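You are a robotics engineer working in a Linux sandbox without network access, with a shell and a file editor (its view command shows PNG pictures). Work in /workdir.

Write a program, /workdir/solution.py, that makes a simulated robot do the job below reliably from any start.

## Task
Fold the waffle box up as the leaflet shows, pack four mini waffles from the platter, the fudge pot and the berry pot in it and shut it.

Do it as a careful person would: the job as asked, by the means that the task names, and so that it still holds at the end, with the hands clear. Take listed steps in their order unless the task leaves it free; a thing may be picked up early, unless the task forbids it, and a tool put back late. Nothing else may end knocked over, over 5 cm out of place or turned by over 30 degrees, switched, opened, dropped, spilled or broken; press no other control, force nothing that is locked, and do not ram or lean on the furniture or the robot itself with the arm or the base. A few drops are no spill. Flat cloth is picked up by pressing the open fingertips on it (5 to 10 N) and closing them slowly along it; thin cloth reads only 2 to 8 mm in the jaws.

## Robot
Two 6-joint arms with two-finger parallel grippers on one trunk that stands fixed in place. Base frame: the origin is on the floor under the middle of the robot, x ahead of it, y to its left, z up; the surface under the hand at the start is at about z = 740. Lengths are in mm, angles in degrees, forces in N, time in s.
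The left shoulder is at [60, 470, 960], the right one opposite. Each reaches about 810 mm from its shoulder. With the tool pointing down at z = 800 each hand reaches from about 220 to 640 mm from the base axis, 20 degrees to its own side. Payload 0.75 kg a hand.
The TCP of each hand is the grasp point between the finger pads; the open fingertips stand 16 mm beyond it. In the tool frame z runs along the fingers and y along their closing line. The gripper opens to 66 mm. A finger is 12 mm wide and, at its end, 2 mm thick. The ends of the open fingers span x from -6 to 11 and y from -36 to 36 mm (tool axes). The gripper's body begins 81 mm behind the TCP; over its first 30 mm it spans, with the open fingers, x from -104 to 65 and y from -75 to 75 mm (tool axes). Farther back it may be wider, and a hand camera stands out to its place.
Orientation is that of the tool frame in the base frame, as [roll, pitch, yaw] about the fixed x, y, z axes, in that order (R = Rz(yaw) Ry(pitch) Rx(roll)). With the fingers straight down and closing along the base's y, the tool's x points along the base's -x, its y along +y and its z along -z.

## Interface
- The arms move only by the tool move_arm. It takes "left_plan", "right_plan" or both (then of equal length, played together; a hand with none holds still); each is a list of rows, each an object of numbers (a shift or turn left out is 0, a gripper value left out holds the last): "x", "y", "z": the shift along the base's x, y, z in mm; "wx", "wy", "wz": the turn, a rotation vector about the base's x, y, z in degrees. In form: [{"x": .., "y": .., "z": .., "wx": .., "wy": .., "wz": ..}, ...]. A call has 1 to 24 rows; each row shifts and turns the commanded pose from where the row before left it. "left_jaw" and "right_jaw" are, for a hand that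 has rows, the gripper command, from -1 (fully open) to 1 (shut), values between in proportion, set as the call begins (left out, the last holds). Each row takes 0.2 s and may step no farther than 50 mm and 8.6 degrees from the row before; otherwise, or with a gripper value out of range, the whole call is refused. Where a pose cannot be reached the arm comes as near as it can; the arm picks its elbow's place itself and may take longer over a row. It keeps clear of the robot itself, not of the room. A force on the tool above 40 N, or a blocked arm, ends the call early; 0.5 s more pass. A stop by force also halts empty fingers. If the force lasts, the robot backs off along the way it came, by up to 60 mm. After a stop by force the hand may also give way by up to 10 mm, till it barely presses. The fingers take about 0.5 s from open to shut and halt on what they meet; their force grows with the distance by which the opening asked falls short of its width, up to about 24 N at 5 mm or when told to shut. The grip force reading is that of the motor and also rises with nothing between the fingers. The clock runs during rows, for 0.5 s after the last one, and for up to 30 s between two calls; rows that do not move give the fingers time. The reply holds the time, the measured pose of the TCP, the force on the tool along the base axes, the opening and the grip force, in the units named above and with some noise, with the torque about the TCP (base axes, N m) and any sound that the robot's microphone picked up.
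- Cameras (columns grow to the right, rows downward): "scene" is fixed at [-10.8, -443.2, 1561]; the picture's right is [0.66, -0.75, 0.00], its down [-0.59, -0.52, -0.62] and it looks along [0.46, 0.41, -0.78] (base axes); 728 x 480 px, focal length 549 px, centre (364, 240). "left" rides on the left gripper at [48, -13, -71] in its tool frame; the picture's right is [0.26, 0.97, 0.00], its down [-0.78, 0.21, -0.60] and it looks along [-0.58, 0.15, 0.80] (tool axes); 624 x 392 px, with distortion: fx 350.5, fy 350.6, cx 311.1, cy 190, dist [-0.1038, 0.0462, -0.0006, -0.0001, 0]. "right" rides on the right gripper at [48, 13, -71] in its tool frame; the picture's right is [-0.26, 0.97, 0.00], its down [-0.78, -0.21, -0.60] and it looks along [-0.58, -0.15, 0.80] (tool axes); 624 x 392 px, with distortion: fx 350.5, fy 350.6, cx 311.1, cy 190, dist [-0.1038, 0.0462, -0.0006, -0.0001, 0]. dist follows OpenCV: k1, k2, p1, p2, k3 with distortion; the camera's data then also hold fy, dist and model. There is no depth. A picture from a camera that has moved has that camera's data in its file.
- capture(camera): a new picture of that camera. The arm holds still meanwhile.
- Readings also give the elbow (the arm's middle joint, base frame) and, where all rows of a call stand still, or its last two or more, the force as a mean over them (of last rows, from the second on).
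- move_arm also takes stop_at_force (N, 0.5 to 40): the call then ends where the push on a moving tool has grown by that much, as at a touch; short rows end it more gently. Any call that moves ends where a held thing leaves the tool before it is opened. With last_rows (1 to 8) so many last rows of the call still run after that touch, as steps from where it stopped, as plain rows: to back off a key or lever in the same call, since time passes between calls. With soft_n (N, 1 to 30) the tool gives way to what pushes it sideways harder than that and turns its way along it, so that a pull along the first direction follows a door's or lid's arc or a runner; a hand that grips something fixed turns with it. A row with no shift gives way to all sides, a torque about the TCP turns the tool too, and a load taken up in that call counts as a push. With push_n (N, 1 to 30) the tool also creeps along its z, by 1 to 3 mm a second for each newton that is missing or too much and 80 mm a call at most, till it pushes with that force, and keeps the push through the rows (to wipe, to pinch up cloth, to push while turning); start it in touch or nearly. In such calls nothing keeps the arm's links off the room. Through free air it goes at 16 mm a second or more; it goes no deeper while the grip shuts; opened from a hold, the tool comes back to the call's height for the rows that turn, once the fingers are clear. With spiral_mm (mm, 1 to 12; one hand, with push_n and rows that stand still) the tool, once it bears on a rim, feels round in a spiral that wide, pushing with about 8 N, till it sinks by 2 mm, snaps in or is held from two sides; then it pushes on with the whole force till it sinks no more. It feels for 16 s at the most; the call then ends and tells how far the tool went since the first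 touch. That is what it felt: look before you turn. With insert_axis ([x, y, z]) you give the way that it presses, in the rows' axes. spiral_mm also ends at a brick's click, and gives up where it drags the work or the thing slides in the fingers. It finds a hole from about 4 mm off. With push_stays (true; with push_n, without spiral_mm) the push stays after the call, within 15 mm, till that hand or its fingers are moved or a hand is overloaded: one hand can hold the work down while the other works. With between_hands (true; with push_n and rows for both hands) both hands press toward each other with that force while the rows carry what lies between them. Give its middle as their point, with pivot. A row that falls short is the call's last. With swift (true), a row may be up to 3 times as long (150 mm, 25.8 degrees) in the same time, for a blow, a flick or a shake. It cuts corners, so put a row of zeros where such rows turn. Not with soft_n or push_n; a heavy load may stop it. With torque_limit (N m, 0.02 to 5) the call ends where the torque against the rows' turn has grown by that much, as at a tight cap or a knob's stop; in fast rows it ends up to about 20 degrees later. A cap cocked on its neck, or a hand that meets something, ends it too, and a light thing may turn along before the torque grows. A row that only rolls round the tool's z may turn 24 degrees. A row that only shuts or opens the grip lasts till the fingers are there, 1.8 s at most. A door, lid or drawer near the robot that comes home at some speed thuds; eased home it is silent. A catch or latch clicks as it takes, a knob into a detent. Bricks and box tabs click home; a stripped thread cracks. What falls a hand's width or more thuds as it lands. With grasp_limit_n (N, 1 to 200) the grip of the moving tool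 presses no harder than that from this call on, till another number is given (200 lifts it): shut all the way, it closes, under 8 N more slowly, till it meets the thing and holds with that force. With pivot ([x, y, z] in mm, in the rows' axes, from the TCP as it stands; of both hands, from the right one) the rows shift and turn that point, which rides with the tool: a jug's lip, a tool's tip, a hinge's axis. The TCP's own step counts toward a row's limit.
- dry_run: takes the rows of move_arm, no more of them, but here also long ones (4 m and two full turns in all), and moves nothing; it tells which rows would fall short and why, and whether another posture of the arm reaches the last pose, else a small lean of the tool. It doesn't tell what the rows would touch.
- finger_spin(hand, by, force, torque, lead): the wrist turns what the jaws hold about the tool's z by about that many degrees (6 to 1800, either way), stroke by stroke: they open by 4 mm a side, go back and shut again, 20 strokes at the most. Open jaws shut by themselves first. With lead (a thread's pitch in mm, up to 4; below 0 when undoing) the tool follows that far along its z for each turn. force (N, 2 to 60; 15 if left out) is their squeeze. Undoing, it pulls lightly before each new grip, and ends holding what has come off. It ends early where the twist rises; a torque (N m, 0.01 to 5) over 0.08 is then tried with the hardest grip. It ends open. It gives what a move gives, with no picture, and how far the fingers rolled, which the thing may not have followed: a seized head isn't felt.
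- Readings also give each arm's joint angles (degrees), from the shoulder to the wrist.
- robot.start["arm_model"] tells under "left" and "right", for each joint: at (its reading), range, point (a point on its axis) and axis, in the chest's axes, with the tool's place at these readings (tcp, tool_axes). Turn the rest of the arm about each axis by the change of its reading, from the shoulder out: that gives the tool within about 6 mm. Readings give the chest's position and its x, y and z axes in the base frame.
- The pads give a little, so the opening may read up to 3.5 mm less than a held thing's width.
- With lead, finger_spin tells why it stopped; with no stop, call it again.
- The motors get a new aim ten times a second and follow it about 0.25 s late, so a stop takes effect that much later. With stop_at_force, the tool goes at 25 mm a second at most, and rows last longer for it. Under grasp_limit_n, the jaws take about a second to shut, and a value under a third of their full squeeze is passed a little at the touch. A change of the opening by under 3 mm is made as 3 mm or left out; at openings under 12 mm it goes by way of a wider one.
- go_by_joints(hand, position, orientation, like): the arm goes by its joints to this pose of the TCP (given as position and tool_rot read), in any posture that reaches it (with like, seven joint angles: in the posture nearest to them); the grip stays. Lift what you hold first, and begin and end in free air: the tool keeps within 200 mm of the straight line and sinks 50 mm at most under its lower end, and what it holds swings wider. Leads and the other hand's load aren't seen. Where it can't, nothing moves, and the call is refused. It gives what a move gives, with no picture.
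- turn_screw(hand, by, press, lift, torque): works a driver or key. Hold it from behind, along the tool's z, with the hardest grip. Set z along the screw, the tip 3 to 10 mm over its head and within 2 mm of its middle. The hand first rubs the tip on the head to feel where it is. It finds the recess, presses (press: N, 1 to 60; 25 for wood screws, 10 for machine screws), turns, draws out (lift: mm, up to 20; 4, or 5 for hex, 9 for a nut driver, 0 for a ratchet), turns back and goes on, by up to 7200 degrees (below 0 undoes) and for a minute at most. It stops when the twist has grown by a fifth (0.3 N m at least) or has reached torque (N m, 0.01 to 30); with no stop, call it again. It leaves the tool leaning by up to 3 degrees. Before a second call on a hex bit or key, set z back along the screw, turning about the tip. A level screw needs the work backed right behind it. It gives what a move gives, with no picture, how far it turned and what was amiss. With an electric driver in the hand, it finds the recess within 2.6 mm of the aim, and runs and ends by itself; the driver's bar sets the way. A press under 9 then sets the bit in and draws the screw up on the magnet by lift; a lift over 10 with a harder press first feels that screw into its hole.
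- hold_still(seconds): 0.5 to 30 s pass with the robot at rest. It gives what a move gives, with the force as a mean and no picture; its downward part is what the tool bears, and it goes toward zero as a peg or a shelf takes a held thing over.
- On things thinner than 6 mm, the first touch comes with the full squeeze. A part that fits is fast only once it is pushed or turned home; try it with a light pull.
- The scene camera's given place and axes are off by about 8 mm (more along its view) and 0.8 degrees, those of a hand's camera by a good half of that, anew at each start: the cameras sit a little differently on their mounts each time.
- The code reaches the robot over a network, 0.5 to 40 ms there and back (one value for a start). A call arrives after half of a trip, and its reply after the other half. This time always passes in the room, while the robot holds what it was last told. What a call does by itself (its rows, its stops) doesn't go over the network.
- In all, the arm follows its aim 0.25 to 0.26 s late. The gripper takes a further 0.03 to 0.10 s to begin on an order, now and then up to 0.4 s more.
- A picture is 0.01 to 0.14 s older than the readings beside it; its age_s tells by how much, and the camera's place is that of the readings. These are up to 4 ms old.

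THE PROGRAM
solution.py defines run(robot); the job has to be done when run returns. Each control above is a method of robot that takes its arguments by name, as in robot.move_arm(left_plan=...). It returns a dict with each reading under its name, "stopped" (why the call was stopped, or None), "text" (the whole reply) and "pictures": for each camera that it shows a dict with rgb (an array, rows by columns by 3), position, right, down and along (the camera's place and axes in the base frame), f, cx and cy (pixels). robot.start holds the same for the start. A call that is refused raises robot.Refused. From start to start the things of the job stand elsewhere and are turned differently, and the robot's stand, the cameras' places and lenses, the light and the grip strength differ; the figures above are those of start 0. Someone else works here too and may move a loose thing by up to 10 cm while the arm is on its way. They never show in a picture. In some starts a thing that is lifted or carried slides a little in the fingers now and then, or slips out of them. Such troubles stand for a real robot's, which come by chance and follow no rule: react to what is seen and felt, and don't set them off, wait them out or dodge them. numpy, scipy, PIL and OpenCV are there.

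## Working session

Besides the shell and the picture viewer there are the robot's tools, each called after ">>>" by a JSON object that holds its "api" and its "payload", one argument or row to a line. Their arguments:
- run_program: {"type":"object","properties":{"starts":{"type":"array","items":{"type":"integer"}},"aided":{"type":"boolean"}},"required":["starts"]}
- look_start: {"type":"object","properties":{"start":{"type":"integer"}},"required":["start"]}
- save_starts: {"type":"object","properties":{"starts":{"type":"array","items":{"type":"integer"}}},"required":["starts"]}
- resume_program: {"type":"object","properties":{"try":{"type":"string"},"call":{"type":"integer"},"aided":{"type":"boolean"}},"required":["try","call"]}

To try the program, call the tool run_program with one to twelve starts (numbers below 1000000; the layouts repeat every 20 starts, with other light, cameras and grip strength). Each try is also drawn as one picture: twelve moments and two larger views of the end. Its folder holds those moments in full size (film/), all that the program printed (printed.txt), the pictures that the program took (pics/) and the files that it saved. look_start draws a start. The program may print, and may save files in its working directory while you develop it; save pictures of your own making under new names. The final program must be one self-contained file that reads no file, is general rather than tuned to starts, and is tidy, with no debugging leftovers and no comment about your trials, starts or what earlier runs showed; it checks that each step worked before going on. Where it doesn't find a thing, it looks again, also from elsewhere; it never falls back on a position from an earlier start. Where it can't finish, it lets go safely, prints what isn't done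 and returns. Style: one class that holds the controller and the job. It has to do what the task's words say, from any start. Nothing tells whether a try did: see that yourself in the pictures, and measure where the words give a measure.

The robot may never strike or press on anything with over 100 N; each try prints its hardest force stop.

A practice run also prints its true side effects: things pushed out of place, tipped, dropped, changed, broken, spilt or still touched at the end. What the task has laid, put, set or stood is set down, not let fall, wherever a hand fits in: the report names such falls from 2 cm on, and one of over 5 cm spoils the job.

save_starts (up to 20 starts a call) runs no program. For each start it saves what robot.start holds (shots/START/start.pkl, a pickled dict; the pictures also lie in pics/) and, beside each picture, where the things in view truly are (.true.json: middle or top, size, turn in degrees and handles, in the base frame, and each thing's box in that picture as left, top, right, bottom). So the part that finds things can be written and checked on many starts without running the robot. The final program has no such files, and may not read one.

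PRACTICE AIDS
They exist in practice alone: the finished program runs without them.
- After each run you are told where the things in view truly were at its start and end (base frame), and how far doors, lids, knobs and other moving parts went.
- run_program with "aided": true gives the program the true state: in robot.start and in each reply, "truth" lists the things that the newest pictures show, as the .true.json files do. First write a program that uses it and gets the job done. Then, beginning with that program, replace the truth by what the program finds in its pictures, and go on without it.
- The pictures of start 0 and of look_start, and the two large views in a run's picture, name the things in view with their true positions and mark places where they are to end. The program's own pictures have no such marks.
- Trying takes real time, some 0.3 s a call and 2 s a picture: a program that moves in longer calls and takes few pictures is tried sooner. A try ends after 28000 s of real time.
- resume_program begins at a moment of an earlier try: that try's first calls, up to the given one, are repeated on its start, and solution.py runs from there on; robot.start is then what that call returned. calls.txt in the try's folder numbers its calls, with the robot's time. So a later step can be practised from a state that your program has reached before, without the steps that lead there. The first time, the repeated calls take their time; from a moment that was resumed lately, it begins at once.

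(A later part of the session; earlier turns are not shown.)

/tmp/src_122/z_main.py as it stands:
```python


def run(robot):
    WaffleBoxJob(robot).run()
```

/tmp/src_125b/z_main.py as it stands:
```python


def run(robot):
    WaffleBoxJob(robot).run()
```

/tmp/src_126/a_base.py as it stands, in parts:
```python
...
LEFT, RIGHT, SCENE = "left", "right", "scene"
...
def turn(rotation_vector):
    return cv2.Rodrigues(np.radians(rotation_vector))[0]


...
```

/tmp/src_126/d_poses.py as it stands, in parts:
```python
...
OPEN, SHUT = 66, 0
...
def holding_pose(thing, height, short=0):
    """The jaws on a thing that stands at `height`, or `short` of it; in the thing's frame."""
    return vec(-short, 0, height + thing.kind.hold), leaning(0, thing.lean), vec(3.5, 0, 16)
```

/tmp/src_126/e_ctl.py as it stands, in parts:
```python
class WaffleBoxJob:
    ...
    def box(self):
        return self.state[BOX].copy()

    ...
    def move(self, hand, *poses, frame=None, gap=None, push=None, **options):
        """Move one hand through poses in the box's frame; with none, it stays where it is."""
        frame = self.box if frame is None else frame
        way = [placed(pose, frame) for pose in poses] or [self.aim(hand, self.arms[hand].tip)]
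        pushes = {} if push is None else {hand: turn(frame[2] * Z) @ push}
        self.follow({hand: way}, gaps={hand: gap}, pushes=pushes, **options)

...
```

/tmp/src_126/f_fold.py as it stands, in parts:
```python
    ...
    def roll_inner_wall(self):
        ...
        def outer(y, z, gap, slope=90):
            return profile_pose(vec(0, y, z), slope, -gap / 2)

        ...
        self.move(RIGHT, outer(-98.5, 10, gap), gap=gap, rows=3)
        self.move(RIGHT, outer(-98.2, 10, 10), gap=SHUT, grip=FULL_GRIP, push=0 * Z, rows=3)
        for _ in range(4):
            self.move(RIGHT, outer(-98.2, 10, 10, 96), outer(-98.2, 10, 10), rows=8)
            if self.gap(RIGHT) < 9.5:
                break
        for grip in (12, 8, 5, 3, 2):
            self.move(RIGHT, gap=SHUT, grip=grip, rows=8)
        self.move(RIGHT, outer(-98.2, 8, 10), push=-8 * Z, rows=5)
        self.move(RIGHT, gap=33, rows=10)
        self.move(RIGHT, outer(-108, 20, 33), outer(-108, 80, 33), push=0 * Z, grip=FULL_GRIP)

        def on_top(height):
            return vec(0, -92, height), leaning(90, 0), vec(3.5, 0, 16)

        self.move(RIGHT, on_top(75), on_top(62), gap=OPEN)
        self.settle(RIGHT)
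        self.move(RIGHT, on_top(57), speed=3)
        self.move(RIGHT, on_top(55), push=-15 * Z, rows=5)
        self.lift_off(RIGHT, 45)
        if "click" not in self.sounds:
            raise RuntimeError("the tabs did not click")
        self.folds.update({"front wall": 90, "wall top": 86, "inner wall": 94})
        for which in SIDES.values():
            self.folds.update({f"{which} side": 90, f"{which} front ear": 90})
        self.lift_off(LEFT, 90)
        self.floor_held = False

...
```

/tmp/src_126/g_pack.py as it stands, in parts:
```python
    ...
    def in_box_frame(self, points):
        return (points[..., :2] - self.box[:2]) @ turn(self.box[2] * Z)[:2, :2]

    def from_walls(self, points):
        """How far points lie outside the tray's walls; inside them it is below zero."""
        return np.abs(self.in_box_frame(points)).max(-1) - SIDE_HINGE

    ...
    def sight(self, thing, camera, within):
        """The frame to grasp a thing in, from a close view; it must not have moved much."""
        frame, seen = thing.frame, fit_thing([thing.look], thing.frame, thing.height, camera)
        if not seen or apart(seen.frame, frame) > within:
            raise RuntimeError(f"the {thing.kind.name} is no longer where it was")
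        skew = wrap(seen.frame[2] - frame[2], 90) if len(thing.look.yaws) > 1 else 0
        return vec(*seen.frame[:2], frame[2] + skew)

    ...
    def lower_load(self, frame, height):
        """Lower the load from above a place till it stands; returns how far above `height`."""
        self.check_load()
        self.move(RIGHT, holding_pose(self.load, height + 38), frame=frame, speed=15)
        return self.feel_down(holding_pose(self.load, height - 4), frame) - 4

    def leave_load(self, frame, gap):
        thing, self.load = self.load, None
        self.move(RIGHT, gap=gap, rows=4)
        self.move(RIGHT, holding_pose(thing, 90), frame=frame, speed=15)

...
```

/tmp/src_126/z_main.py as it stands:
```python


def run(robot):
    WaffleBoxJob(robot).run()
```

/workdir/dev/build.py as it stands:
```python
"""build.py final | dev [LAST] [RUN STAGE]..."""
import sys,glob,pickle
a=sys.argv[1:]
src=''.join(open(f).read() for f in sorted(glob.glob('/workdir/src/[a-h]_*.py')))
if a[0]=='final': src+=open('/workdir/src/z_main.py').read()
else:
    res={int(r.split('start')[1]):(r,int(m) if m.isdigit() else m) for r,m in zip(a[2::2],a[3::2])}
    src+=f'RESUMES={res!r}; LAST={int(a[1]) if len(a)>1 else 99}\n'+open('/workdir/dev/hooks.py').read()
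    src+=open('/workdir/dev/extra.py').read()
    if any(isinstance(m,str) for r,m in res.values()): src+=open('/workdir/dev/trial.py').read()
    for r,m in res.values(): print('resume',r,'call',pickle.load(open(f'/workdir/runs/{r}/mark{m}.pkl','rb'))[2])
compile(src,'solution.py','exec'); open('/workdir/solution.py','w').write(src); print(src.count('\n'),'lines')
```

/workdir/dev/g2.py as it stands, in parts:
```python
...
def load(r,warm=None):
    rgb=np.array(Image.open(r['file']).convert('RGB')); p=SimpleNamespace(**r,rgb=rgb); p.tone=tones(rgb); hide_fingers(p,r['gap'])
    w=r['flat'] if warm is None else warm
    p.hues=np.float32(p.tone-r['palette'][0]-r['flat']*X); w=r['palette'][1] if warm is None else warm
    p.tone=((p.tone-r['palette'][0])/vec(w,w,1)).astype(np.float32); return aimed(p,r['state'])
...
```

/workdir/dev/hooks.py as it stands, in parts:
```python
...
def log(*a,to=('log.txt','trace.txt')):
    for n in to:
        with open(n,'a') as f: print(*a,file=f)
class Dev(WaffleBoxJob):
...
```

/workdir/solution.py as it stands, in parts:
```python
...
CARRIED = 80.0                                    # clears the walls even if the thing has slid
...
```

```bash
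cd /workdir && for r in 139 141; do grep -n "STAGED" -A14 runs/126_start$r/log.txt | cut -c1-190 | head -24; grep -n "sight" runs/126_start$r/trace.txt | head -24 | tr '\n' ' ' | sed 's/  */ /g'; echo; echo; done
```

```text
107:  STAGED DROP waffle at [-43.4 -36.1] slot [-52.  36.]
108-  #600 t1220 look  (373 -29 3) d(-2.9 1.2 0.2|0) 194:10  held(9 -73 -71|0) g66
109-ERR pack:1695 staged:2008 put_in_box:1972 put_in_box:1633 lower_load:1616 check_load:1567 the waffle is not in the jaws
110-  #612 t1236 look l (373 -29 3) d(-2.5 0.6 0.2|0) bw=36/41 lid=-1/-7 225:13 
111-  #615 t1240 look r (373 -29 3) d(-2.9 0.9 0.1|0) bw=36/41 lid=-1/-7 248:12 
112-  #618 t1244 look r (373 -29 3) d(-2.6 0.6 0.2|0) 242:11 
113-  #621 t1246 look r (373 -30 3) d(-2.7 0.5 0.1|0) lid=-1/-7 209:10 
114-    in box w(52 37|1) w(-43 -35|1)
115-      true m(52 35 13|-0 0) m(-44 -37 13|-0 0) m(68 -211 18|2 0) f(153 -206 24|13 0) b(159 -289 24|-7 0) m(73 -294 18|7 0)
116-ERR pack:1689 set_right:1679 pick_up:1956 pick_up:1602 sight:1959 sight:1587 the waffle is no longer where it was
117-  #639 t1268 look lr (373 -29 3) d(-2.6 0.6 0.2|0) bw=36/43 lid=-1/-10 227:13 
118-  #642 t1273 look r (373 -29 3) d(-2.7 0.9 0.2|0) bw=36/43 lid=-1/-10 251:11 
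119-  #645 t1277 look r (373 -29 3) d(-2.9 0.7 0.2|0) 242:12 
120-  #648 t1279 look r (373 -29 3) d(-2.8 0.5 0.1|0) lid=-1/-10 211:10 
121-    in box w(52 38|1) w(-43 -36|1)
--
157:  STAGED DROP pot at [  93.9 -110.7] slot [ 0. 36.]
158-  #820 t1487 look  (373 -29 3) d(-1.9 0.8 0.3|0) bw=36/43 lid=-1/-10 167:23  held(54 1 -76|0) g66
159-ERR pack:1695 staged:2008 put_in_box:1972 put_in_box:1633 lower_load:1616 check_load:1567 the pot is not in the jaws
160-  #831 t1503 look  (373 -30 3) d(-2.1 0.5 0.2|0) bw=36/43 lid=-1/-10 208:27 
161-  #834 t1507 look r (373 -29 3) d(-2.3 0.6 0.1|0) bw=36/43 lid=-1/-10 239:23 
162-    in box w(51 -31|-1) w(52 37|1) w(-43 -36|-0) w(-51 37|-0)
163-      true m(53 35 13|-0 0) m(-43 -37 13|-0 0) m(-51 36 13|-0 0) m(51 -32 13|-0 0) f(92 -119 21|31 80) b(159 -289 24|-7 0)
164-    #836 seek p(159 -287|-3)
454: #482 sight [-0.5 -0.5] 456: #484 sight [-1. -0.5] 459: #503 sight [-0.5 -1. ] 481: #539 sight [-0.5 -0.5] 483: #541 sight [-2. 0.] 507: #573 sight [-1. 1.] 509: #575 sight [-1.5 -0.5] 512: #594 sight [ 0. -0.5] 543: #624 sight [7. 0.5] 545: #626 sight [-8.5 0. ] 546:ERR pack:1689 set_right:1679 pick_up:1956 pick_up:1602 sight:1959 sight:1587 the waffle is no longer where it was 568: #651 sight [8. 1.] 570: #653 sight [-10. -0.5] 571:ERR pack:1689 set_right:1679 pick_up:1956 pick_up:1602 sight:1959 sight:1587 the waffle is no longer where it was 597: #680 sight [-0.5 0. ] 599: #682 sight [-2. 0.5] 602: #701 sight [-0.5 0. ] 624: #737 sight [ 2. -1.] 626: #739 sight [-2. 0.] 629: #758 sight [-0.5 -1. ] 651: #794 sight [-1. 0.] 655: #814 sight [0. 0.] 685: #839 sight [-1. 0.] 689: #859 sight [-0.5 -0.5] 

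104:  STAGED DROP waffle at [-51.9  35.5] slot [-52.  36.]
105-  #594 t1180 look  (367 -29 4) d(-5.8 0.1 -0.3|0) 207:3  held(-2 -1 -73|0) g66
106-ERR pack:1695 staged:2008 put_in_box:1972 put_in_box:1633 lower_load:1616 check_load:1567 the waffle is not in the jaws
107-  #606 t1196 look l (367 -29 4) d(-6.3 -0.1 -0.5|0) 233:4 
108-  #609 t1200 look r (367 -29 4) d(-6.3 0.1 -0.5|0) 259:5 
109-  #612 t1204 look r (367 -28 4) d(-6.3 0.5 -0.5|0) 271:5 
110-  #615 t1206 look r (367 -29 4) d(-6.3 0.0 -0.5|0) 235:4 
111-    in box w(50 36|2) w(-55 35|0)
112-      true m(51 35 13|1 0) m(-55 33 13|0 0) m(106 -326 18|13 0) m(91 -243 18|8 0) f(175 -227 24|19 0) b(190 -310 24|-1 0)
113-ERR pack:1689 set_right:1679 pick_up:1956 pick_up:1599 sight:1959 sight:1587 the waffle is no longer where it was
114-  #631 t1228 look lr (367 -28 4) d(-6.3 0.8 -0.5|0) 246:4 
115-  #634 t1232 look r (367 -29 4) d(-6.3 0.3 -0.5|0) 260:4 
116-  #637 t1236 look r (367 -29 4) d(-6.3 0.5 -0.5|0) 272:6 
117-  #640 t1238 look r (367 -29 4) d(-6.3 0.3 -0.5|0) 236:4 
118-    in box w(50 36|1) w(-55 35|0)
--
165:  STAGED DROP pot at [  71.9 -134.8] slot [  4. -32.]
166-  #867 t1515 look  (367 -29 4) d(-6.4 0.4 -0.5|0) 193:3  held(-51 4 -76|0) g66
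167-ERR pack:1695 staged:2008 put_in_box:1972 put_in_box:1633 lower_load:1616 check_load:1567 the pot is not in the jaws
168-  #878 t1530 look  (367 -29 3) d(-6.4 -0.3 -0.5|0) 224:3 
169-  #881 t1534 look r (367 -29 4) d(-6.4 0.5 -0.5|0) 254:4 
170-    in box w(54 -32|0) w(-47 -31|0) w(51 35|1) w(-55 35|-1) p(1 36|-4)
171-      true m(51 35 13|1 0) m(-55 34 13|0 0) m(54 -32 13|0 0) m(-47 -31 13|0 0) f(1 36 19|14 0) b(74 -124 16|-4 0)
172-    #885 seek p(63 -135|-4)
460: #490 sight [-1. 1.5] 462: #492 sight [-1. 0.] 465: #511 sight [ 0. -1.] 487: #546 sight [-1. 0.5] 489: #548 sight None 490:ERR pack:1694 take:1664 pick_up:1956 pick_up:1602 sight:1959 sight:1587 the waffle is no longer where it was 511: #567 sight [-1.5 0.5] 513: #569 sight [-1. 0.] 516: #588 sight [0. 0.] 547: #618 sight [24.5 0. ] 548:ERR pack:1689 set_right:1679 pick_up:1956 pick_up:1599 sight:1959 sight:1587 the waffle is no longer where it was 570: #643 sight [24.5 0.5] 571:ERR pack:1689 set_right:1679 pick_up:1956 pick_up:1599 sight:1959 sight:1587 the waffle is no longer where it was 597: #670 sight [-1.5 0.5] 599: #672 sight [0. 0.5] 602: #691 sight [0. 0.] 624: #728 sight [-2.5 1. ] 626: #730 sight [-1. 0.5] 629: #749 sight [0. 0.] 651: #785 sight [0. 1.] 655: #805 sight [0. 0.5] 677: #841 sight [-1. 2.] 681: #861 sight [-0.5 0.5] 712: #888 sight [ 8.5 11. ] 
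```

```bash
cd /workdir && python3 - <<'E'
p='src/g_pack.py'; s=open(p).read()
a='''        """The frame to grasp a thing in, from a close view; it must not have moved much."""
'''
assert a in s
s=s.replace(a,a+'''        if self.from_walls(thing.frame) < 0:  # seen from near by, the box's card looks baked too
            return thing.frame
''')
open(p,'w').write(s)
p='src/f_fold.py'; s=open(p).read()
a='''        self.move(RIGHT, outer(-98.2, 8, 10), push=-8 * Z, rows=5)
'''
assert a in s
s=s.replace(a,'''        if "click" not in self.sounds:
            self.move(RIGHT, outer(-98.2, 8, 10), push=-8 * Z, rows=5)
            self.move(RIGHT, push=0 * Z, rows=2)
''')
open(p,'w').write(s)
E
sed -n '/def roll_inner_wall/,/def raise_back_wall/p' src/f_fold.py | sed -n '26,40p'
```

```text
        for _ in range(4):
            self.move(RIGHT, outer(-98.2, 10, 10, 96), outer(-98.2, 10, 10), rows=8)
            if self.gap(RIGHT) < 9.5:
                break
        for grip in (12, 8, 5, 3, 2):
            self.move(RIGHT, gap=SHUT, grip=grip, rows=8)
        if "click" not in self.sounds:
            self.move(RIGHT, outer(-98.2, 8, 10), push=-8 * Z, rows=5)
            self.move(RIGHT, push=0 * Z, rows=2)
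        self.move(RIGHT, gap=33, rows=10)
        self.move(RIGHT, outer(-108, 20, 33), outer(-108, 80, 33), push=0 * Z, grip=FULL_GRIP)

        def on_top(height):
            return vec(0, -92, height), leaning(90, 0), vec(3.5, 0, 16)
```

```bash
cd /workdir && cat > dev/extra.py <<'E'
EXTRA={}
def staged(self,slot,plain=Dev.put_in_box):
    if not hasattr(self,'drops'):
        rng=np.random.default_rng(self.no); self.puts=0
        self.drops={int(rng.integers(1,4)):rng.uniform(.75,1),5:rng.uniform(-.2,0)}
    n=len(self.packed)+1
    if n in self.drops and self.from_walls(self.load.frame)>0:
        part=self.drops.pop(n); a=self.load.frame; b=self.box+turn(self.box[2]*Z)@slot
        ya=self.in_box_frame(a)[1]; y=-135+part*(slot[1]+135); mid=a+(b-a)*(y-ya)/(slot[1]-ya)
        self.move(RIGHT,holding_pose(self.load,CARRIED),frame=mid,speed=20)
        if n==5 and self.no%2:
            self.lower_load(mid,0); self.leave_load(mid,OPEN); log('  STAGED: set on table at',self.in_box_frame(mid)); raise RuntimeError('staged')
        self.move(RIGHT,holding_pose(self.load,CARRIED),frame=b,speed=20,gap=OPEN,rows=3)
        log('  STAGED DROP',self.load.kind.name,'at',self.in_box_frame(mid),'slot',slot[:2])
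    plain(self,slot)
Dev.put_in_box=staged
E
python3 dev/build.py dev 18
```

```text
2016 lines
```

>>> {"api": "run_program", "payload": {
  "starts": [142,143,144,145,146,147,148,149],
  "aided": true
}}

```text
start 142: the program ran to its end; ended at 1662 s after 959 calls; force stops 0; side effects: wx waffle was dropped, not set down; mini waffle was let fall 7 cm into its place; picture: runs/127_start142/film.png
truly, at the start (base frame, mm): waffle box middle [441.0, 104.0, 741.0], turned -8.0 degrees; mini waffle middle [466.0, -248.0, 758.0], turned -94.0 degrees; waffle box inside top [441.0, 106.0, 743.0], turned -8.0 degrees; mini waffle middle [378.0, -329.0, 758.0], turned -95.0 degrees; mini waffle middle [464.0, -332.0, 758.0], turned -89.0 degrees; mini waffle middle [381.0, -245.0, 758.0], turned -90.0 degrees; fudge pot middle [552.0, -251.0, 764.0], turned -83.0 degrees; berry pot middle [550.0, -335.0, 764.0], turned -103.0 degrees; waffle box left side middle [325.0, 121.0, 741.0], turned to 0.0 degrees (shut 90.0, open 0.0); waffle box left front ear middle [307.0, 0.0, 741.0], turned to -0.0 degrees (shut 90.0, open 0.0); waffle box front wall middle [423.0, -17.0, 741.0], turned to -0.0 degrees (shut 90.0, open 0.0); waffle box wall top middle [419.0, -45.0, 741.0], turned to -0.0 degrees (shut 90.0, open 0.0); waffle box inner wall middle [415.0, -74.0, 741.0], turned to 0.0 degrees (shut 90.0, open 0.0); waffle box left back ear middle [342.0, 241.0, 741.0], turned to 0.0 degrees (shut 90.0, open 0.0); waffle box back wall middle [458.0, 225.0, 741.0], turned to -0.0 degrees (shut 90.0, open 0.0); platter middle [464.0, -290.0, 744.0], turned -92.0 degrees
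truly, at the end (base frame, mm): waffle box middle [375.0, -29.0, 741.0], turned 3.0 degrees; mini waffle middle [425.0, 10.0, 753.0], turned -87.0 degrees; waffle box inside top [375.0, -27.0, 743.0], turned 3.0 degrees; mini waffle middle [324.0, 7.0, 753.0], turned -87.0 degrees; mini waffle middle [428.0, -57.0, 753.0], turned -87.0 degrees; mini waffle middle [324.0, -62.0, 753.0], turned -87.0 degrees; fudge pot middle [373.0, 7.0, 759.0], turned -49.0 degrees; berry pot middle [376.0, -61.0, 759.0], turned -110.0 degrees; waffle box left side middle [284.0, -33.0, 767.0], turned to 90.8 degrees (shut 90.0, open 0.0); waffle box wall top middle [379.0, -122.0, 793.0], turned to 86.4 degrees (shut 90.0, open 0.0); waffle box lid flap middle [362.0, 254.0, 900.0], turned to 60.9 degrees (shut 90.0, open 0.0); waffle box left back ear middle [308.0, 63.0, 767.0], turned to 87.5 degrees (shut 90.0, open 0.0); waffle box inner wall middle [379.0, -118.0, 768.0], turned to 92.8 degrees (shut 90.0, open 0.0); waffle box left front ear middle [317.0, -125.0, 767.0], turned to 89.6 degrees (shut 90.0, open 0.0); waffle box front wall middle [379.0, -126.0, 767.0], turned to 89.5 degrees (shut 90.0, open 0.0); waffle box back wall middle [370.0, 88.0, 757.0], turned to 36.8 degrees (shut 90.0, open 0.0)
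truly, parts that move: waffle box left side turns from 90 (shut) to 0 (open) degrees: 0 at the start, 0 to 144.2 on the way, 90.8 at the end; waffle box left front ear turns from 90 (shut) to 0 (open) degrees: -0 at the start, -18.3 to 146.4 on the way, 89.6 at the end; waffle box front wall turns from 90 (shut) to 0 (open) degrees: -0 at the start, -0.2 to 90.6 on the way, 89.5 at the end; waffle box wall top turns from 90 (shut) to 0 (open) degrees: -0 at the start, -0 to 98.5 on the way, 86.4 at the end; waffle box inner wall turns from 90 (shut) to 0 (open) degrees: 0 at the start, -0.6 to 103.8 on the way, 92.8 at the end; waffle box left back ear turns from 90 (shut) to 0 (open) degrees: 0 at the start, -18.7 to 146.4 on the way, 87.5 at the end; waffle box back wall turns from 90 (shut) to 0 (open) degrees: -0 at the start, -0.5 to 37.2 on the way, 36.8 at the end; waffle box left lid wing turns from 90 (shut) to 0 (open) degrees: 0 at the start, -3.1 to 149.8 on the way, 89.5 at the end
While trying to pack a waffle: the waffle is not in the jaws.
While trying to pack a pot: the pot is not in the jaws.
While trying to pack a pot: the pot is no longer where it was.
While trying to pack a pot: the pot is no longer where it was.
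While trying to pack a pot: the pot is no longer where it was.
done

start 143: the program ran to its end; ended at 1759 s after 1012 calls; force stops 0; side effects: wx waffle was dropped, not set down; mini waffle was let fall 6 cm into its place; picture: runs/127_start143/film.png
truly, at the start (base frame, mm): waffle box middle [473.0, 55.0, 741.0], turned -14.0 degrees; mini waffle middle [399.0, -221.0, 758.0], turned -96.0 degrees; waffle box inside top [473.0, 56.0, 743.0], turned -14.0 degrees; mini waffle middle [387.0, -305.0, 758.0], turned -101.0 degrees; mini waffle middle [472.0, -317.0, 758.0], turned -95.0 degrees; mini waffle middle [484.0, -234.0, 758.0], turned -100.0 degrees; fudge pot middle [569.0, -246.0, 764.0], turned -89.0 degrees; berry pot middle [557.0, -329.0, 764.0], turned -109.0 degrees; waffle box left front ear middle [329.0, -35.0, 741.0], turned to -0.0 degrees (shut 90.0, open 0.0); waffle box left side middle [359.0, 84.0, 741.0], turned to 0.0 degrees (shut 90.0, open 0.0); waffle box front wall middle [442.0, -64.0, 741.0], turned to -0.0 degrees (shut 90.0, open 0.0); waffle box wall top middle [435.0, -92.0, 741.0], turned to -0.0 degrees (shut 90.0, open 0.0); waffle box inner wall middle [428.0, -119.0, 741.0], turned to 0.0 degrees (shut 90.0, open 0.0); waffle box left back ear middle [389.0, 202.0, 741.0], turned to 0.0 degrees (shut 90.0, open 0.0); waffle box back wall middle [503.0, 173.0, 741.0], turned to -0.0 degrees (shut 90.0, open 0.0); waffle box right front ear middle [556.0, -93.0, 741.0], turned to -0.0 degrees (shut 90.0, open 0.0)
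truly, at the end (base frame, mm): waffle box middle [368.0, -28.0, 741.0], turned 3.0 degrees; mini waffle middle [418.0, 11.0, 753.0], turned -87.0 degrees; waffle box inside top [368.0, -26.0, 743.0], turned 3.0 degrees; mini waffle middle [316.0, 5.0, 753.0], turned -87.0 degrees; mini waffle middle [422.0, -59.0, 753.0], turned -87.0 degrees; mini waffle middle [317.0, -63.0, 753.0], turned -87.0 degrees; fudge pot middle [368.0, -61.0, 759.0], turned -83.0 degrees; berry pot middle [369.0, 7.0, 759.0], turned -117.0 degrees; waffle box lid flap middle [352.0, 255.0, 900.0], turned to 60.8 degrees (shut 90.0, open 0.0); waffle box left side middle [277.0, -33.0, 767.0], turned to 90.0 degrees (shut 90.0, open 0.0); waffle box wall top middle [373.0, -121.0, 793.0], turned to 89.9 degrees (shut 90.0, open 0.0); waffle box left back ear middle [300.0, 62.0, 767.0], turned to 87.8 degrees (shut 90.0, open 0.0); waffle box inner wall middle [373.0, -118.0, 767.0], turned to 89.3 degrees (shut 90.0, open 0.0); waffle box left front ear middle [311.0, -125.0, 767.0], turned to 89.6 degrees (shut 90.0, open 0.0); waffle box front wall middle [374.0, -125.0, 767.0], turned to 89.4 degrees (shut 90.0, open 0.0); waffle box back wall middle [361.0, 89.0, 757.0], turned to 36.6 degrees (shut 90.0, open 0.0)
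truly, parts that move: waffle box left front ear turns from 90 (shut) to 0 (open) degrees: -0 at the start, -17.6 to 146.4 on the way, 89.6 at the end; waffle box left side turns from 90 (shut) to 0 (open) degrees: 0 at the start, -0.2 to 143.9 on the way, 90 at the end; waffle box front wall turns from 90 (shut) to 0 (open) degrees: -0 at the start, -0.3 to 90.7 on the way, 89.4 at the end; waffle box wall top turns from 90 (shut) to 0 (open) degrees: -0 at the start, -0 to 98.2 on the way, 89.9 at the end; waffle box inner wall turns from 90 (shut) to 0 (open) degrees: 0 at the start, -1.3 to 102.9 on the way, 89.3 at the end; waffle box left back ear turns from 90 (shut) to 0 (open) degrees: 0 at the start, -18 to 147.1 on the way, 87.8 at the end; waffle box back wall turns from 90 (shut) to 0 (open) degrees: -0 at the start, -1.1 to 37.1 on the way, 36.6 at the end; waffle box right front ear turns from 90 (shut) to 0 (open) degrees: -0 at the start, -18.8 to 146.2 on the way, 89.6 at the end
While trying to pack a waffle: the waffle is not in the jaws.
While trying to pack a pot: staged.
While trying to pack a pot: the pot is no longer where it was.
While trying to pack a pot: the pot is no longer where it was.
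While trying to pack a pot: the pot is no longer where it was.
done

start 144: the program ran to its end; ended at 1665 s after 958 calls; force stops 0; side effects: wx waffle was dropped, not set down; mini waffle was let fall 7 cm into its place; picture: runs/127_start144/film.png
truly, at the start (base frame, mm): waffle box middle [448.0, 82.0, 741.0], turned -8.0 degrees; mini waffle middle [487.0, -230.0, 758.0], turned -98.0 degrees; waffle box inside top [448.0, 83.0, 743.0], turned -8.0 degrees; mini waffle middle [393.0, -305.0, 758.0], turned -99.0 degrees; mini waffle middle [401.0, -221.0, 758.0], turned -94.0 degrees; mini waffle middle [479.0, -313.0, 758.0], turned -93.0 degrees; fudge pot middle [573.0, -238.0, 764.0], turned -87.0 degrees; berry pot middle [564.0, -322.0, 764.0], turned -107.0 degrees; waffle box left front ear middle [314.0, -22.0, 741.0], turned to -0.0 degrees (shut 90.0, open 0.0); waffle box left side middle [332.0, 99.0, 741.0], turned to 0.0 degrees (shut 90.0, open 0.0); waffle box front wall middle [430.0, -39.0, 741.0], turned to -0.0 degrees (shut 90.0, open 0.0); platter middle [482.0, -271.0, 744.0], turned -96.0 degrees; waffle box wall top middle [426.0, -68.0, 741.0], turned to -0.0 degrees (shut 90.0, open 0.0); waffle box inner wall middle [421.0, -96.0, 741.0], turned to 0.0 degrees (shut 90.0, open 0.0); waffle box left back ear middle [350.0, 219.0, 741.0], turned to 0.0 degrees (shut 90.0, open 0.0); waffle box back wall middle [466.0, 203.0, 741.0], turned to -0.0 degrees (shut 90.0, open 0.0)
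truly, at the end (base frame, mm): waffle box middle [371.0, -29.0, 741.0], turned 3.0 degrees; mini waffle middle [424.0, 10.0, 753.0], turned -87.0 degrees; waffle box inside top [371.0, -27.0, 743.0], turned 3.0 degrees; mini waffle middle [317.0, 6.0, 753.0], turned -87.0 degrees; mini waffle middle [425.0, -56.0, 753.0], turned -87.0 degrees; mini waffle middle [323.0, -63.0, 753.0], turned -87.0 degrees; fudge pot middle [376.0, -60.0, 759.0], turned -80.0 degrees; berry pot middle [373.0, 9.0, 759.0], turned -113.0 degrees; waffle box left side middle [280.0, -34.0, 767.0], turned to 90.1 degrees (shut 90.0, open 0.0); waffle box lid flap middle [357.0, 251.0, 903.0], turned to 60.9 degrees (shut 90.0, open 0.0); waffle box wall top middle [376.0, -122.0, 792.0], turned to 91.0 degrees (shut 90.0, open 0.0); waffle box left back ear middle [304.0, 62.0, 767.0], turned to 87.4 degrees (shut 90.0, open 0.0); waffle box left front ear middle [314.0, -125.0, 767.0], turned to 89.6 degrees (shut 90.0, open 0.0); waffle box inner wall middle [376.0, -119.0, 767.0], turned to 88.2 degrees (shut 90.0, open 0.0); waffle box front wall middle [376.0, -126.0, 767.0], turned to 89.4 degrees (shut 90.0, open 0.0); waffle box back wall middle [365.0, 88.0, 757.0], turned to 37.5 degrees (shut 90.0, open 0.0)
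truly, parts that move: waffle box left front ear turns from 90 (shut) to 0 (open) degrees: -0 at the start, -18.2 to 147.4 on the way, 89.6 at the end; waffle box left side turns from 90 (shut) to 0 (open) degrees: 0 at the start, 0 to 144.1 on the way, 90.1 at the end; waffle box front wall turns from 90 (shut) to 0 (open) degrees: -0 at the start, -0.2 to 90.7 on the way, 89.4 at the end; waffle box wall top turns from 90 (shut) to 0 (open) degrees: -0 at the start, -0 to 98.4 on the way, 91 at the end; waffle box inner wall turns from 90 (shut) to 0 (open) degrees: 0 at the start, -1.3 to 102.2 on the way, 88.2 at the end; waffle box left back ear turns from 90 (shut) to 0 (open) degrees: 0 at the start, -18.6 to 146.5 on the way, 87.4 at the end; waffle box back wall turns from 90 (shut) to 0 (open) degrees: -0 at the start, -1.5 to 37.5 on the way, 37.5 at the end; waffle box left lid wing turns from 90 (shut) to 0 (open) degrees: 0 at the start, -2.2 to 150.9 on the way, 90.2 at the end
While trying to pack a waffle: the waffle is not in the jaws.
While trying to pack a pot: the pot is not in the jaws.
While trying to pack a pot: the pot is no longer where it was.
While trying to pack a pot: the pot is no longer where it was.
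While trying to pack a pot: the pot is no longer where it was.
done

start 145: the program ran to its end; ended at 1675 s after 991 calls; force stops 0; side effects: wx waffle was dropped, not set down; mini waffle was let fall 7 cm into its place; picture: runs/127_start145/film.png
truly, at the start (base frame, mm): waffle box middle [456.0, 29.0, 741.0], turned -1.0 degrees; mini waffle middle [456.0, -351.0, 758.0], turned -71.0 degrees; waffle box inside top [457.0, 31.0, 743.0], turned -1.0 degrees; mini waffle middle [433.0, -270.0, 758.0], turned -76.0 degrees; mini waffle middle [373.0, -375.0, 758.0], turned -77.0 degrees; mini waffle middle [350.0, -294.0, 758.0], turned -72.0 degrees; fudge pot middle [516.0, -247.0, 764.0], turned -65.0 degrees; berry pot middle [539.0, -327.0, 764.0], turned -85.0 degrees; waffle box left side middle [339.0, 31.0, 741.0], turned to 0.0 degrees (shut 90.0, open 0.0); waffle box left front ear middle [337.0, -91.0, 741.0], turned to -0.0 degrees (shut 90.0, open 0.0); platter middle [443.0, -311.0, 744.0], turned -74.0 degrees; waffle box left back ear middle [342.0, 153.0, 741.0], turned to 0.0 degrees (shut 90.0, open 0.0); waffle box front wall middle [454.0, -93.0, 741.0], turned to -0.0 degrees (shut 90.0, open 0.0); waffle box back wall middle [459.0, 151.0, 741.0], turned to -0.0 degrees (shut 90.0, open 0.0); waffle box wall top middle [454.0, -122.0, 741.0], turned to -0.0 degrees (shut 90.0, open 0.0); waffle box inner wall middle [453.0, -150.0, 741.0], turned to 0.0 degrees (shut 90.0, open 0.0)
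truly, at the end (base frame, mm): waffle box middle [366.0, -15.0, 741.0], turned 6.0 degrees; mini waffle middle [415.0, 23.0, 753.0], turned -84.0 degrees; waffle box inside top [366.0, -13.0, 743.0], turned 6.0 degrees; mini waffle middle [311.0, 16.0, 753.0], turned -84.0 degrees; mini waffle middle [421.0, -44.0, 753.0], turned -84.0 degrees; mini waffle middle [319.0, -54.0, 753.0], turned -84.0 degrees; fudge pot middle [372.0, -46.0, 759.0], turned -100.0 degrees; berry pot middle [365.0, 20.0, 759.0], turned -89.0 degrees; waffle box lid flap middle [335.0, 269.0, 896.0], turned to 61.3 degrees (shut 90.0, open 0.0); waffle box left side middle [275.0, -25.0, 767.0], turned to 90.0 degrees (shut 90.0, open 0.0); waffle box wall top middle [376.0, -108.0, 793.0], turned to 89.7 degrees (shut 90.0, open 0.0); waffle box left back ear middle [293.0, 72.0, 767.0], turned to 87.6 degrees (shut 90.0, open 0.0); waffle box left front ear middle [314.0, -115.0, 767.0], turned to 89.6 degrees (shut 90.0, open 0.0); waffle box inner wall middle [375.0, -104.0, 767.0], turned to 89.5 degrees (shut 90.0, open 0.0); waffle box front wall middle [376.0, -111.0, 767.0], turned to 89.4 degrees (shut 90.0, open 0.0); waffle box back wall middle [353.0, 102.0, 756.0], turned to 35.8 degrees (shut 90.0, open 0.0)
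truly, parts that move: waffle box left side turns from 90 (shut) to 0 (open) degrees: 0 at the start, 0 to 144.3 on the way, 90 at the end; waffle box left front ear turns from 90 (shut) to 0 (open) degrees: -0 at the start, -18.7 to 147.7 on the way, 89.6 at the end; waffle box left back ear turns from 90 (shut) to 0 (open) degrees: 0 at the start, -19.1 to 146.9 on the way, 87.6 at the end; waffle box front wall turns from 90 (shut) to 0 (open) degrees: -0 at the start, -0.2 to 90.7 on the way, 89.4 at the end; waffle box back wall turns from 90 (shut) to 0 (open) degrees: -0 at the start, -0.6 to 37.6 on the way, 35.8 at the end; waffle box wall top turns from 90 (shut) to 0 (open) degrees: -0 at the start, -0 to 98.5 on the way, 89.7 at the end; waffle box inner wall turns from 90 (shut) to 0 (open) degrees: 0 at the start, -1.3 to 101.3 on the way, 89.5 at the end; waffle box left lid wing turns from 90 (shut) to 0 (open) degrees: 0 at the start, -3.3 to 150.6 on the way, 90 at the end
While trying to pack a waffle: the waffle is not in the jaws.
While trying to pack a pot: staged.
While trying to pack a pot: the pot is no longer where it was.
While trying to pack a pot: the pot is no longer where it was.
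While trying to pack a pot: the pot is no longer where it was.
done

start 146: the program ran to its end; ended at 1588 s after 898 calls; force stops 0; side effects: wx waffle was dropped, not set down; wx pot was dropped, not set down; mini waffle was let fall 6 cm into its place; fudge pot was let fall 8 cm into its place; picture: runs/127_start146/film.png
truly, at the start (base frame, mm): waffle box middle [442.0, 42.0, 741.0], turned -23.0 degrees; mini waffle middle [461.0, -344.0, 758.0], turned -81.0 degrees; waffle box inside top [443.0, 44.0, 743.0], turned -23.0 degrees; mini waffle middle [376.0, -353.0, 758.0], turned -87.0 degrees; mini waffle middle [452.0, -260.0, 758.0], turned -86.0 degrees; mini waffle middle [366.0, -270.0, 758.0], turned -82.0 degrees; fudge pot middle [537.0, -251.0, 764.0], turned -75.0 degrees; berry pot middle [547.0, -334.0, 764.0], turned -95.0 degrees; platter middle [456.0, -302.0, 744.0], turned -84.0 degrees; waffle box left front ear middle [287.0, -25.0, 741.0], turned to -0.0 degrees (shut 90.0, open 0.0); waffle box left side middle [334.0, 88.0, 741.0], turned to 0.0 degrees (shut 90.0, open 0.0); waffle box front wall middle [394.0, -70.0, 741.0], turned to -0.0 degrees (shut 90.0, open 0.0); waffle box wall top middle [383.0, -97.0, 741.0], turned to -0.0 degrees (shut 90.0, open 0.0); waffle box inner wall middle [372.0, -123.0, 741.0], turned to 0.0 degrees (shut 90.0, open 0.0); waffle box right front ear middle [502.0, -116.0, 741.0], turned to -0.0 degrees (shut 90.0, open 0.0); waffle box left back ear middle [381.0, 200.0, 741.0], turned to 0.0 degrees (shut 90.0, open 0.0)
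truly, at the end (base frame, mm): waffle box middle [370.0, -29.0, 741.0], turned 3.0 degrees; mini waffle middle [418.0, 10.0, 753.0], turned -87.0 degrees; waffle box inside top [370.0, -28.0, 743.0], turned 3.0 degrees; mini waffle middle [316.0, 4.0, 753.0], turned -87.0 degrees; mini waffle middle [422.0, -73.0, 753.0], turned -87.0 degrees; mini waffle middle [324.0, -64.0, 753.0], turned -87.0 degrees; fudge pot middle [487.0, -157.0, 756.0], turned -76.0 degrees; berry pot middle [372.0, 6.0, 759.0], turned -101.0 degrees; waffle box lid flap middle [353.0, 254.0, 900.0], turned to 60.4 degrees (shut 90.0, open 0.0); waffle box lid middle [357.0, 182.0, 825.0], turned to -0.9 degrees (shut 90.0, open 0.0); waffle box left lid wing middle [271.0, 168.0, 844.0], turned to 90.1 degrees (shut 90.0, open 0.0); waffle box right lid wing middle [445.0, 178.0, 844.0], turned to 89.9 degrees (shut 90.0, open 0.0); platter middle [456.0, -302.0, 744.0], turned -84.0 degrees; waffle box wall top middle [376.0, -123.0, 793.0], turned to 86.6 degrees (shut 90.0, open 0.0); waffle box front wall middle [376.0, -126.0, 767.0], turned to 89.4 degrees (shut 90.0, open 0.0); waffle box inner wall middle [375.0, -119.0, 768.0], turned to 92.6 degrees (shut 90.0, open 0.0)
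truly, parts that move: waffle box left front ear turns from 90 (shut) to 0 (open) degrees: -0 at the start, -18.9 to 147.2 on the way, 89.6 at the end; waffle box left side turns from 90 (shut) to 0 (open) degrees: 0 at the start, 0 to 144.4 on the way, 90.1 at the end; waffle box front wall turns from 90 (shut) to 0 (open) degrees: -0 at the start, -0.3 to 90.7 on the way, 89.4 at the end; waffle box wall top turns from 90 (shut) to 0 (open) degrees: -0 at the start, -0 to 97.8 on the way, 86.6 at the end; waffle box inner wall turns from 90 (shut) to 0 (open) degrees: 0 at the start, -1.3 to 108.8 on the way, 92.6 at the end; waffle box right front ear turns from 90 (shut) to 0 (open) degrees: -0 at the start, -19.2 to 146.7 on the way, 89.6 at the end; waffle box left back ear turns from 90 (shut) to 0 (open) degrees: 0 at the start, -19.3 to 146.6 on the way, 87.5 at the end; waffle box left lid wing turns from 90 (shut) to 0 (open) degrees: 0 at the start, -1.4 to 150.7 on the way, 90.1 at the end
While trying to pack a waffle: the waffle is not in the jaws.
While trying to pack a pot: the pot is not in the jaws.
While trying to pack a pot: the box has no room left for a pot.
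While trying to pack a pot: the pot is no longer where it was.
While trying to pack a pot: the pot is no longer where it was.
While trying to pack a pot: the box has no room left for a pot.
While trying to pack a pot: the pot is no longer where it was.
While trying to pack a pot: the pot is no longer where it was.
GAVE UP 18 pack a pot

start 147: the program ran to its end; ended at 1690 s after 991 calls; force stops 0; side effects: wx waffle was dropped, not set down; mini waffle was let fall 6 cm into its place; picture: runs/127_start147/film.png
truly, at the start (base frame, mm): waffle box middle [439.0, 25.0, 741.0], turned 20.0 degrees; mini waffle middle [343.0, -276.0, 758.0], turned -80.0 degrees; waffle box inside top [439.0, 27.0, 743.0], turned 20.0 degrees; mini waffle middle [355.0, -359.0, 758.0], turned -85.0 degrees; mini waffle middle [440.0, -347.0, 758.0], turned -79.0 degrees; mini waffle middle [428.0, -264.0, 758.0], turned -84.0 degrees; fudge pot middle [513.0, -252.0, 764.0], turned -73.0 degrees; berry pot middle [525.0, -335.0, 764.0], turned -93.0 degrees; platter middle [433.0, -306.0, 744.0], turned -82.0 degrees; waffle box left side middle [329.0, -15.0, 741.0], turned to 0.0 degrees (shut 90.0, open 0.0); waffle box left back ear middle [287.0, 99.0, 741.0], turned to 0.0 degrees (shut 90.0, open 0.0); waffle box left front ear middle [372.0, -130.0, 741.0], turned to -0.0 degrees (shut 90.0, open 0.0); waffle box back wall middle [397.0, 140.0, 741.0], turned to -0.0 degrees (shut 90.0, open 0.0); waffle box inner wall middle [502.0, -143.0, 741.0], turned to 0.0 degrees (shut 90.0, open 0.0); waffle box left lid wing middle [254.0, 216.0, 741.0], turned to 0.0 degrees (shut 90.0, open 0.0); waffle box front wall middle [482.0, -89.0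, 741.0], turned to -0.0 degrees (shut 90.0, open 0.0)
truly, at the end (base frame, mm): waffle box middle [364.0, -28.0, 741.0], turned 3.0 degrees; mini waffle middle [415.0, 9.0, 753.0], turned -87.0 degrees; waffle box inside top [364.0, -27.0, 743.0], turned 3.0 degrees; mini waffle middle [312.0, 3.0, 753.0], turned -87.0 degrees; mini waffle middle [418.0, -58.0, 753.0], turned -88.0 degrees; mini waffle middle [316.0, -64.0, 753.0], turned -88.0 degrees; fudge pot middle [368.0, -62.0, 759.0], turned -125.0 degrees; berry pot middle [365.0, 4.0, 759.0], turned -101.0 degrees; waffle box left side middle [273.0, -33.0, 767.0], turned to 90.3 degrees (shut 90.0, open 0.0); waffle box lid flap middle [349.0, 254.0, 901.0], turned to 61.0 degrees (shut 90.0, open 0.0); waffle box wall top middle [369.0, -122.0, 793.0], turned to 85.8 degrees (shut 90.0, open 0.0); waffle box left back ear middle [296.0, 63.0, 767.0], turned to 87.3 degrees (shut 90.0, open 0.0); waffle box inner wall middle [369.0, -118.0, 768.0], turned to 93.4 degrees (shut 90.0, open 0.0); waffle box left front ear middle [307.0, -125.0, 767.0], turned to 89.6 degrees (shut 90.0, open 0.0); waffle box front wall middle [369.0, -125.0, 767.0], turned to 89.5 degrees (shut 90.0, open 0.0); waffle box back wall middle [358.0, 89.0, 757.0], turned to 36.9 degrees (shut 90.0, open 0.0)
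truly, parts that move: waffle box left side turns from 90 (shut) to 0 (open) degrees: 0 at the start, 0 to 143.9 on the way, 90.3 at the end; waffle box left back ear turns from 90 (shut) to 0 (open) degrees: 0 at the start, -18 to 146.4 on the way, 87.3 at the end; waffle box left front ear turns from 90 (shut) to 0 (open) degrees: -0 at the start, -17.6 to 146.5 on the way, 89.6 at the end; waffle box back wall turns from 90 (shut) to 0 (open) degrees: -0 at the start, -0.6 to 37.3 on the way, 36.9 at the end; waffle box inner wall turns from 90 (shut) to 0 (open) degrees: 0 at the start, -1.1 to 109.1 on the way, 93.4 at the end; waffle box left lid wing turns from 90 (shut) to 0 (open) degrees: 0 at the start, -3.9 to 150.9 on the way, 90.2 at the end; waffle box front wall turns from 90 (shut) to 0 (open) degrees: -0 at the start, -0.2 to 90.7 on the way, 89.5 at the end; waffle box lid flap turns from 90 (shut) to 0 (open) degrees: 0 at the start, -25.1 to 103.8 on the way, 61 at the end
While trying to pack a waffle: the waffle is not in the jaws.
While trying to pack a pot: staged.
While trying to pack a pot: the pot is no longer where it was.
While trying to pack a pot: the pot is no longer where it was.
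While trying to pack a pot: the pot is no longer where it was.
done

start 148: the program ran to its end; ended at 1649 s after 947 calls; force stops 0; side effects: wx waffle was dropped, not set down; mini waffle was let fall 5 cm into its place; picture: runs/127_start148/film.png
truly, at the start (base frame, mm): waffle box middle [460.0, 90.0, 741.0], turned -9.0 degrees; mini waffle middle [465.0, -321.0, 758.0], turned -88.0 degrees; waffle box inside top [460.0, 91.0, 743.0], turned -9.0 degrees; mini waffle middle [381.0, -235.0, 758.0], turned -89.0 degrees; mini waffle middle [379.0, -319.0, 758.0], turned -94.0 degrees; mini waffle middle [467.0, -237.0, 758.0], turned -93.0 degrees; fudge pot middle [553.0, -238.0, 764.0], turned -82.0 degrees; berry pot middle [551.0, -322.0, 764.0], turned -102.0 degrees; waffle box left front ear middle [325.0, -13.0, 741.0], turned to -0.0 degrees (shut 90.0, open 0.0); waffle box left side middle [344.0, 108.0, 741.0], turned to 0.0 degrees (shut 90.0, open 0.0); waffle box front wall middle [441.0, -31.0, 741.0], turned to -0.0 degrees (shut 90.0, open 0.0); waffle box wall top middle [436.0, -60.0, 741.0], turned to -0.0 degrees (shut 90.0, open 0.0); waffle box inner wall middle [432.0, -88.0, 741.0], turned to 0.0 degrees (shut 90.0, open 0.0); waffle box left back ear middle [363.0, 228.0, 741.0], turned to 0.0 degrees (shut 90.0, open 0.0); waffle box right front ear middle [556.0, -49.0, 741.0], turned to -0.0 degrees (shut 90.0, open 0.0); waffle box back wall middle [478.0, 210.0, 741.0], turned to -0.0 degrees (shut 90.0, open 0.0)
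truly, at the end (base frame, mm): waffle box middle [366.0, -29.0, 741.0], turned 3.0 degrees; mini waffle middle [426.0, 8.0, 753.0], turned -86.0 degrees; waffle box inside top [366.0, -27.0, 743.0], turned 3.0 degrees; mini waffle middle [315.0, 1.0, 753.0], turned -87.0 degrees; mini waffle middle [419.0, -59.0, 753.0], turned -86.0 degrees; mini waffle middle [316.0, -67.0, 753.0], turned -87.0 degrees; fudge pot middle [378.0, 7.0, 766.0], turned -128.0 degrees; berry pot middle [371.0, -63.0, 759.0], turned -107.0 degrees; waffle box lid flap middle [349.0, 256.0, 897.0], turned to 61.3 degrees (shut 90.0, open 0.0); waffle box left side middle [275.0, -34.0, 767.0], turned to 91.1 degrees (shut 90.0, open 0.0); waffle box wall top middle [371.0, -122.0, 793.0], turned to 89.6 degrees (shut 90.0, open 0.0); waffle box left back ear middle [298.0, 62.0, 766.0], turned to 87.4 degrees (shut 90.0, open 0.0); waffle box inner wall middle [371.0, -118.0, 767.0], turned to 89.6 degrees (shut 90.0, open 0.0); waffle box left front ear middle [309.0, -126.0, 766.0], turned to 89.6 degrees (shut 90.0, open 0.0); waffle box front wall middle [371.0, -126.0, 767.0], turned to 89.4 degrees (shut 90.0, open 0.0); waffle box back wall middle [359.0, 88.0, 757.0], turned to 36.0 degrees (shut 90.0, open 0.0)
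truly, parts that move: waffle box left front ear turns from 90 (shut) to 0 (open) degrees: -0 at the start, -17.5 to 146.3 on the way, 89.6 at the end; waffle box left side turns from 90 (shut) to 0 (open) degrees: 0 at the start, -0.1 to 143.8 on the way, 91.1 at the end; waffle box front wall turns from 90 (shut) to 0 (open) degrees: -0 at the start, -0.2 to 90.6 on the way, 89.4 at the end; waffle box wall top turns from 90 (shut) to 0 (open) degrees: -0 at the start, -0 to 97.7 on the way, 89.6 at the end; waffle box inner wall turns from 90 (shut) to 0 (open) degrees: 0 at the start, -1.2 to 102.5 on the way, 89.6 at the end; waffle box left back ear turns from 90 (shut) to 0 (open) degrees: 0 at the start, -17.8 to 146.3 on the way, 87.4 at the end; waffle box right front ear turns from 90 (shut) to 0 (open) degrees: -0 at the start, -19.2 to 146.9 on the way, 89.6 at the end; waffle box back wall turns from 90 (shut) to 0 (open) degrees: -0 at the start, -0.4 to 36.1 on the way, 36 at the end
While trying to pack a waffle: the waffle is not in the jaws.
While trying to pack a pot: the pot is not in the jaws.
While trying to pack a pot: the pot is no longer where it was.
done

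start 149: the program ran to its end; ended at 1701 s after 1011 calls; force stops 0; side effects: wx waffle was dropped, not set down; mini waffle was let fall 6 cm into its place; picture: runs/127_start149/film.png
truly, at the start (base frame, mm): waffle box middle [380.0, 55.0, 741.0], turned -30.0 degrees; mini waffle middle [431.0, -255.0, 758.0], turned -86.0 degrees; waffle box inside top [381.0, 57.0, 743.0], turned -30.0 degrees; mini waffle middle [345.0, -264.0, 758.0], turned -82.0 degrees; mini waffle middle [354.0, -348.0, 758.0], turned -87.0 degrees; mini waffle middle [439.0, -339.0, 758.0], turned -81.0 degrees; fudge pot middle [516.0, -246.0, 764.0], turned -75.0 degrees; berry pot middle [525.0, -330.0, 764.0], turned -95.0 degrees; waffle box front wall middle [319.0, -51.0, 741.0], turned to -0.0 degrees (shut 90.0, open 0.0); waffle box wall top middle [305.0, -76.0, 741.0], turned to -0.0 degrees (shut 90.0, open 0.0); waffle box left front ear middle [218.0, 7.0, 741.0], turned to -0.0 degrees (shut 90.0, open 0.0); waffle box inner wall middle [291.0, -100.0, 741.0], turned to 0.0 degrees (shut 90.0, open 0.0); waffle box left side middle [279.0, 114.0, 741.0], turned to 0.0 degrees (shut 90.0, open 0.0); waffle box right front ear middle [420.0, -109.0, 741.0], turned to -0.0 degrees (shut 90.0, open 0.0); waffle box right side middle [482.0, -3.0, 741.0], turned to 0.0 degrees (shut 90.0, open 0.0); platter middle [434.0, -297.0, 744.0], turned -84.0 degrees
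truly, at the end (base frame, mm): waffle box middle [370.0, -25.0, 741.0], turned 4.0 degrees; mini waffle middle [421.0, 15.0, 753.0], turned -86.0 degrees; waffle box inside top [369.0, -23.0, 743.0], turned 4.0 degrees; mini waffle middle [318.0, 9.0, 753.0], turned -86.0 degrees; mini waffle middle [426.0, -53.0, 753.0], turned -87.0 degrees; mini waffle middle [320.0, -61.0, 753.0], turned -86.0 degrees; fudge pot middle [369.0, 10.0, 759.0], turned -129.0 degrees; berry pot middle [375.0, -55.0, 759.0], turned -102.0 degrees; waffle box lid flap middle [352.0, 262.0, 896.0], turned to 61.0 degrees (shut 90.0, open 0.0); waffle box left side middle [278.0, -30.0, 767.0], turned to 90.2 degrees (shut 90.0, open 0.0); waffle box wall top middle [375.0, -118.0, 793.0], turned to 87.0 degrees (shut 90.0, open 0.0); waffle box left back ear middle [301.0, 66.0, 767.0], turned to 87.8 degrees (shut 90.0, open 0.0); waffle box inner wall middle [375.0, -114.0, 768.0], turned to 92.2 degrees (shut 90.0, open 0.0); waffle box left front ear middle [313.0, -122.0, 767.0], turned to 89.6 degrees (shut 90.0, open 0.0); waffle box front wall middle [376.0, -121.0, 767.0], turned to 89.4 degrees (shut 90.0, open 0.0); waffle box back wall middle [362.0, 93.0, 756.0], turned to 35.6 degrees (shut 90.0, open 0.0)
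truly, parts that move: waffle box front wall turns from 90 (shut) to 0 (open) degrees: -0 at the start, -0.2 to 90.6 on the way, 89.4 at the end; waffle box wall top turns from 90 (shut) to 0 (open) degrees: -0 at the start, -0 to 98 on the way, 87 at the end; waffle box left front ear turns from 90 (shut) to 0 (open) degrees: -0 at the start, -18.8 to 147.4 on the way, 89.6 at the end; waffle box inner wall turns from 90 (shut) to 0 (open) degrees: 0 at the start, -1.3 to 104.8 on the way, 92.2 at the end; waffle box left side turns from 90 (shut) to 0 (open) degrees: 0 at the start, 0 to 144.3 on the way, 90.2 at the end; waffle box right front ear turns from 90 (shut) to 0 (open) degrees: -0 at the start, -19.9 to 147.4 on the way, 89.6 at the end; waffle box right side turns from 90 (shut) to 0 (open) degrees: 0 at the start, 0 to 144.7 on the way, 89.7 at the end; waffle box left lid wing turns from 90 (shut) to 0 (open) degrees: 0 at the start, -1.6 to 149.6 on the way, 89.4 at the end
While trying to pack a waffle: the waffle is not in the jaws.
While trying to pack a pot: staged.
While trying to pack a pot: the pot is no longer where it was.
While trying to pack a pot: the pot is no longer where it was.
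While trying to pack a pot: the pot is no longer where it was.
done
```

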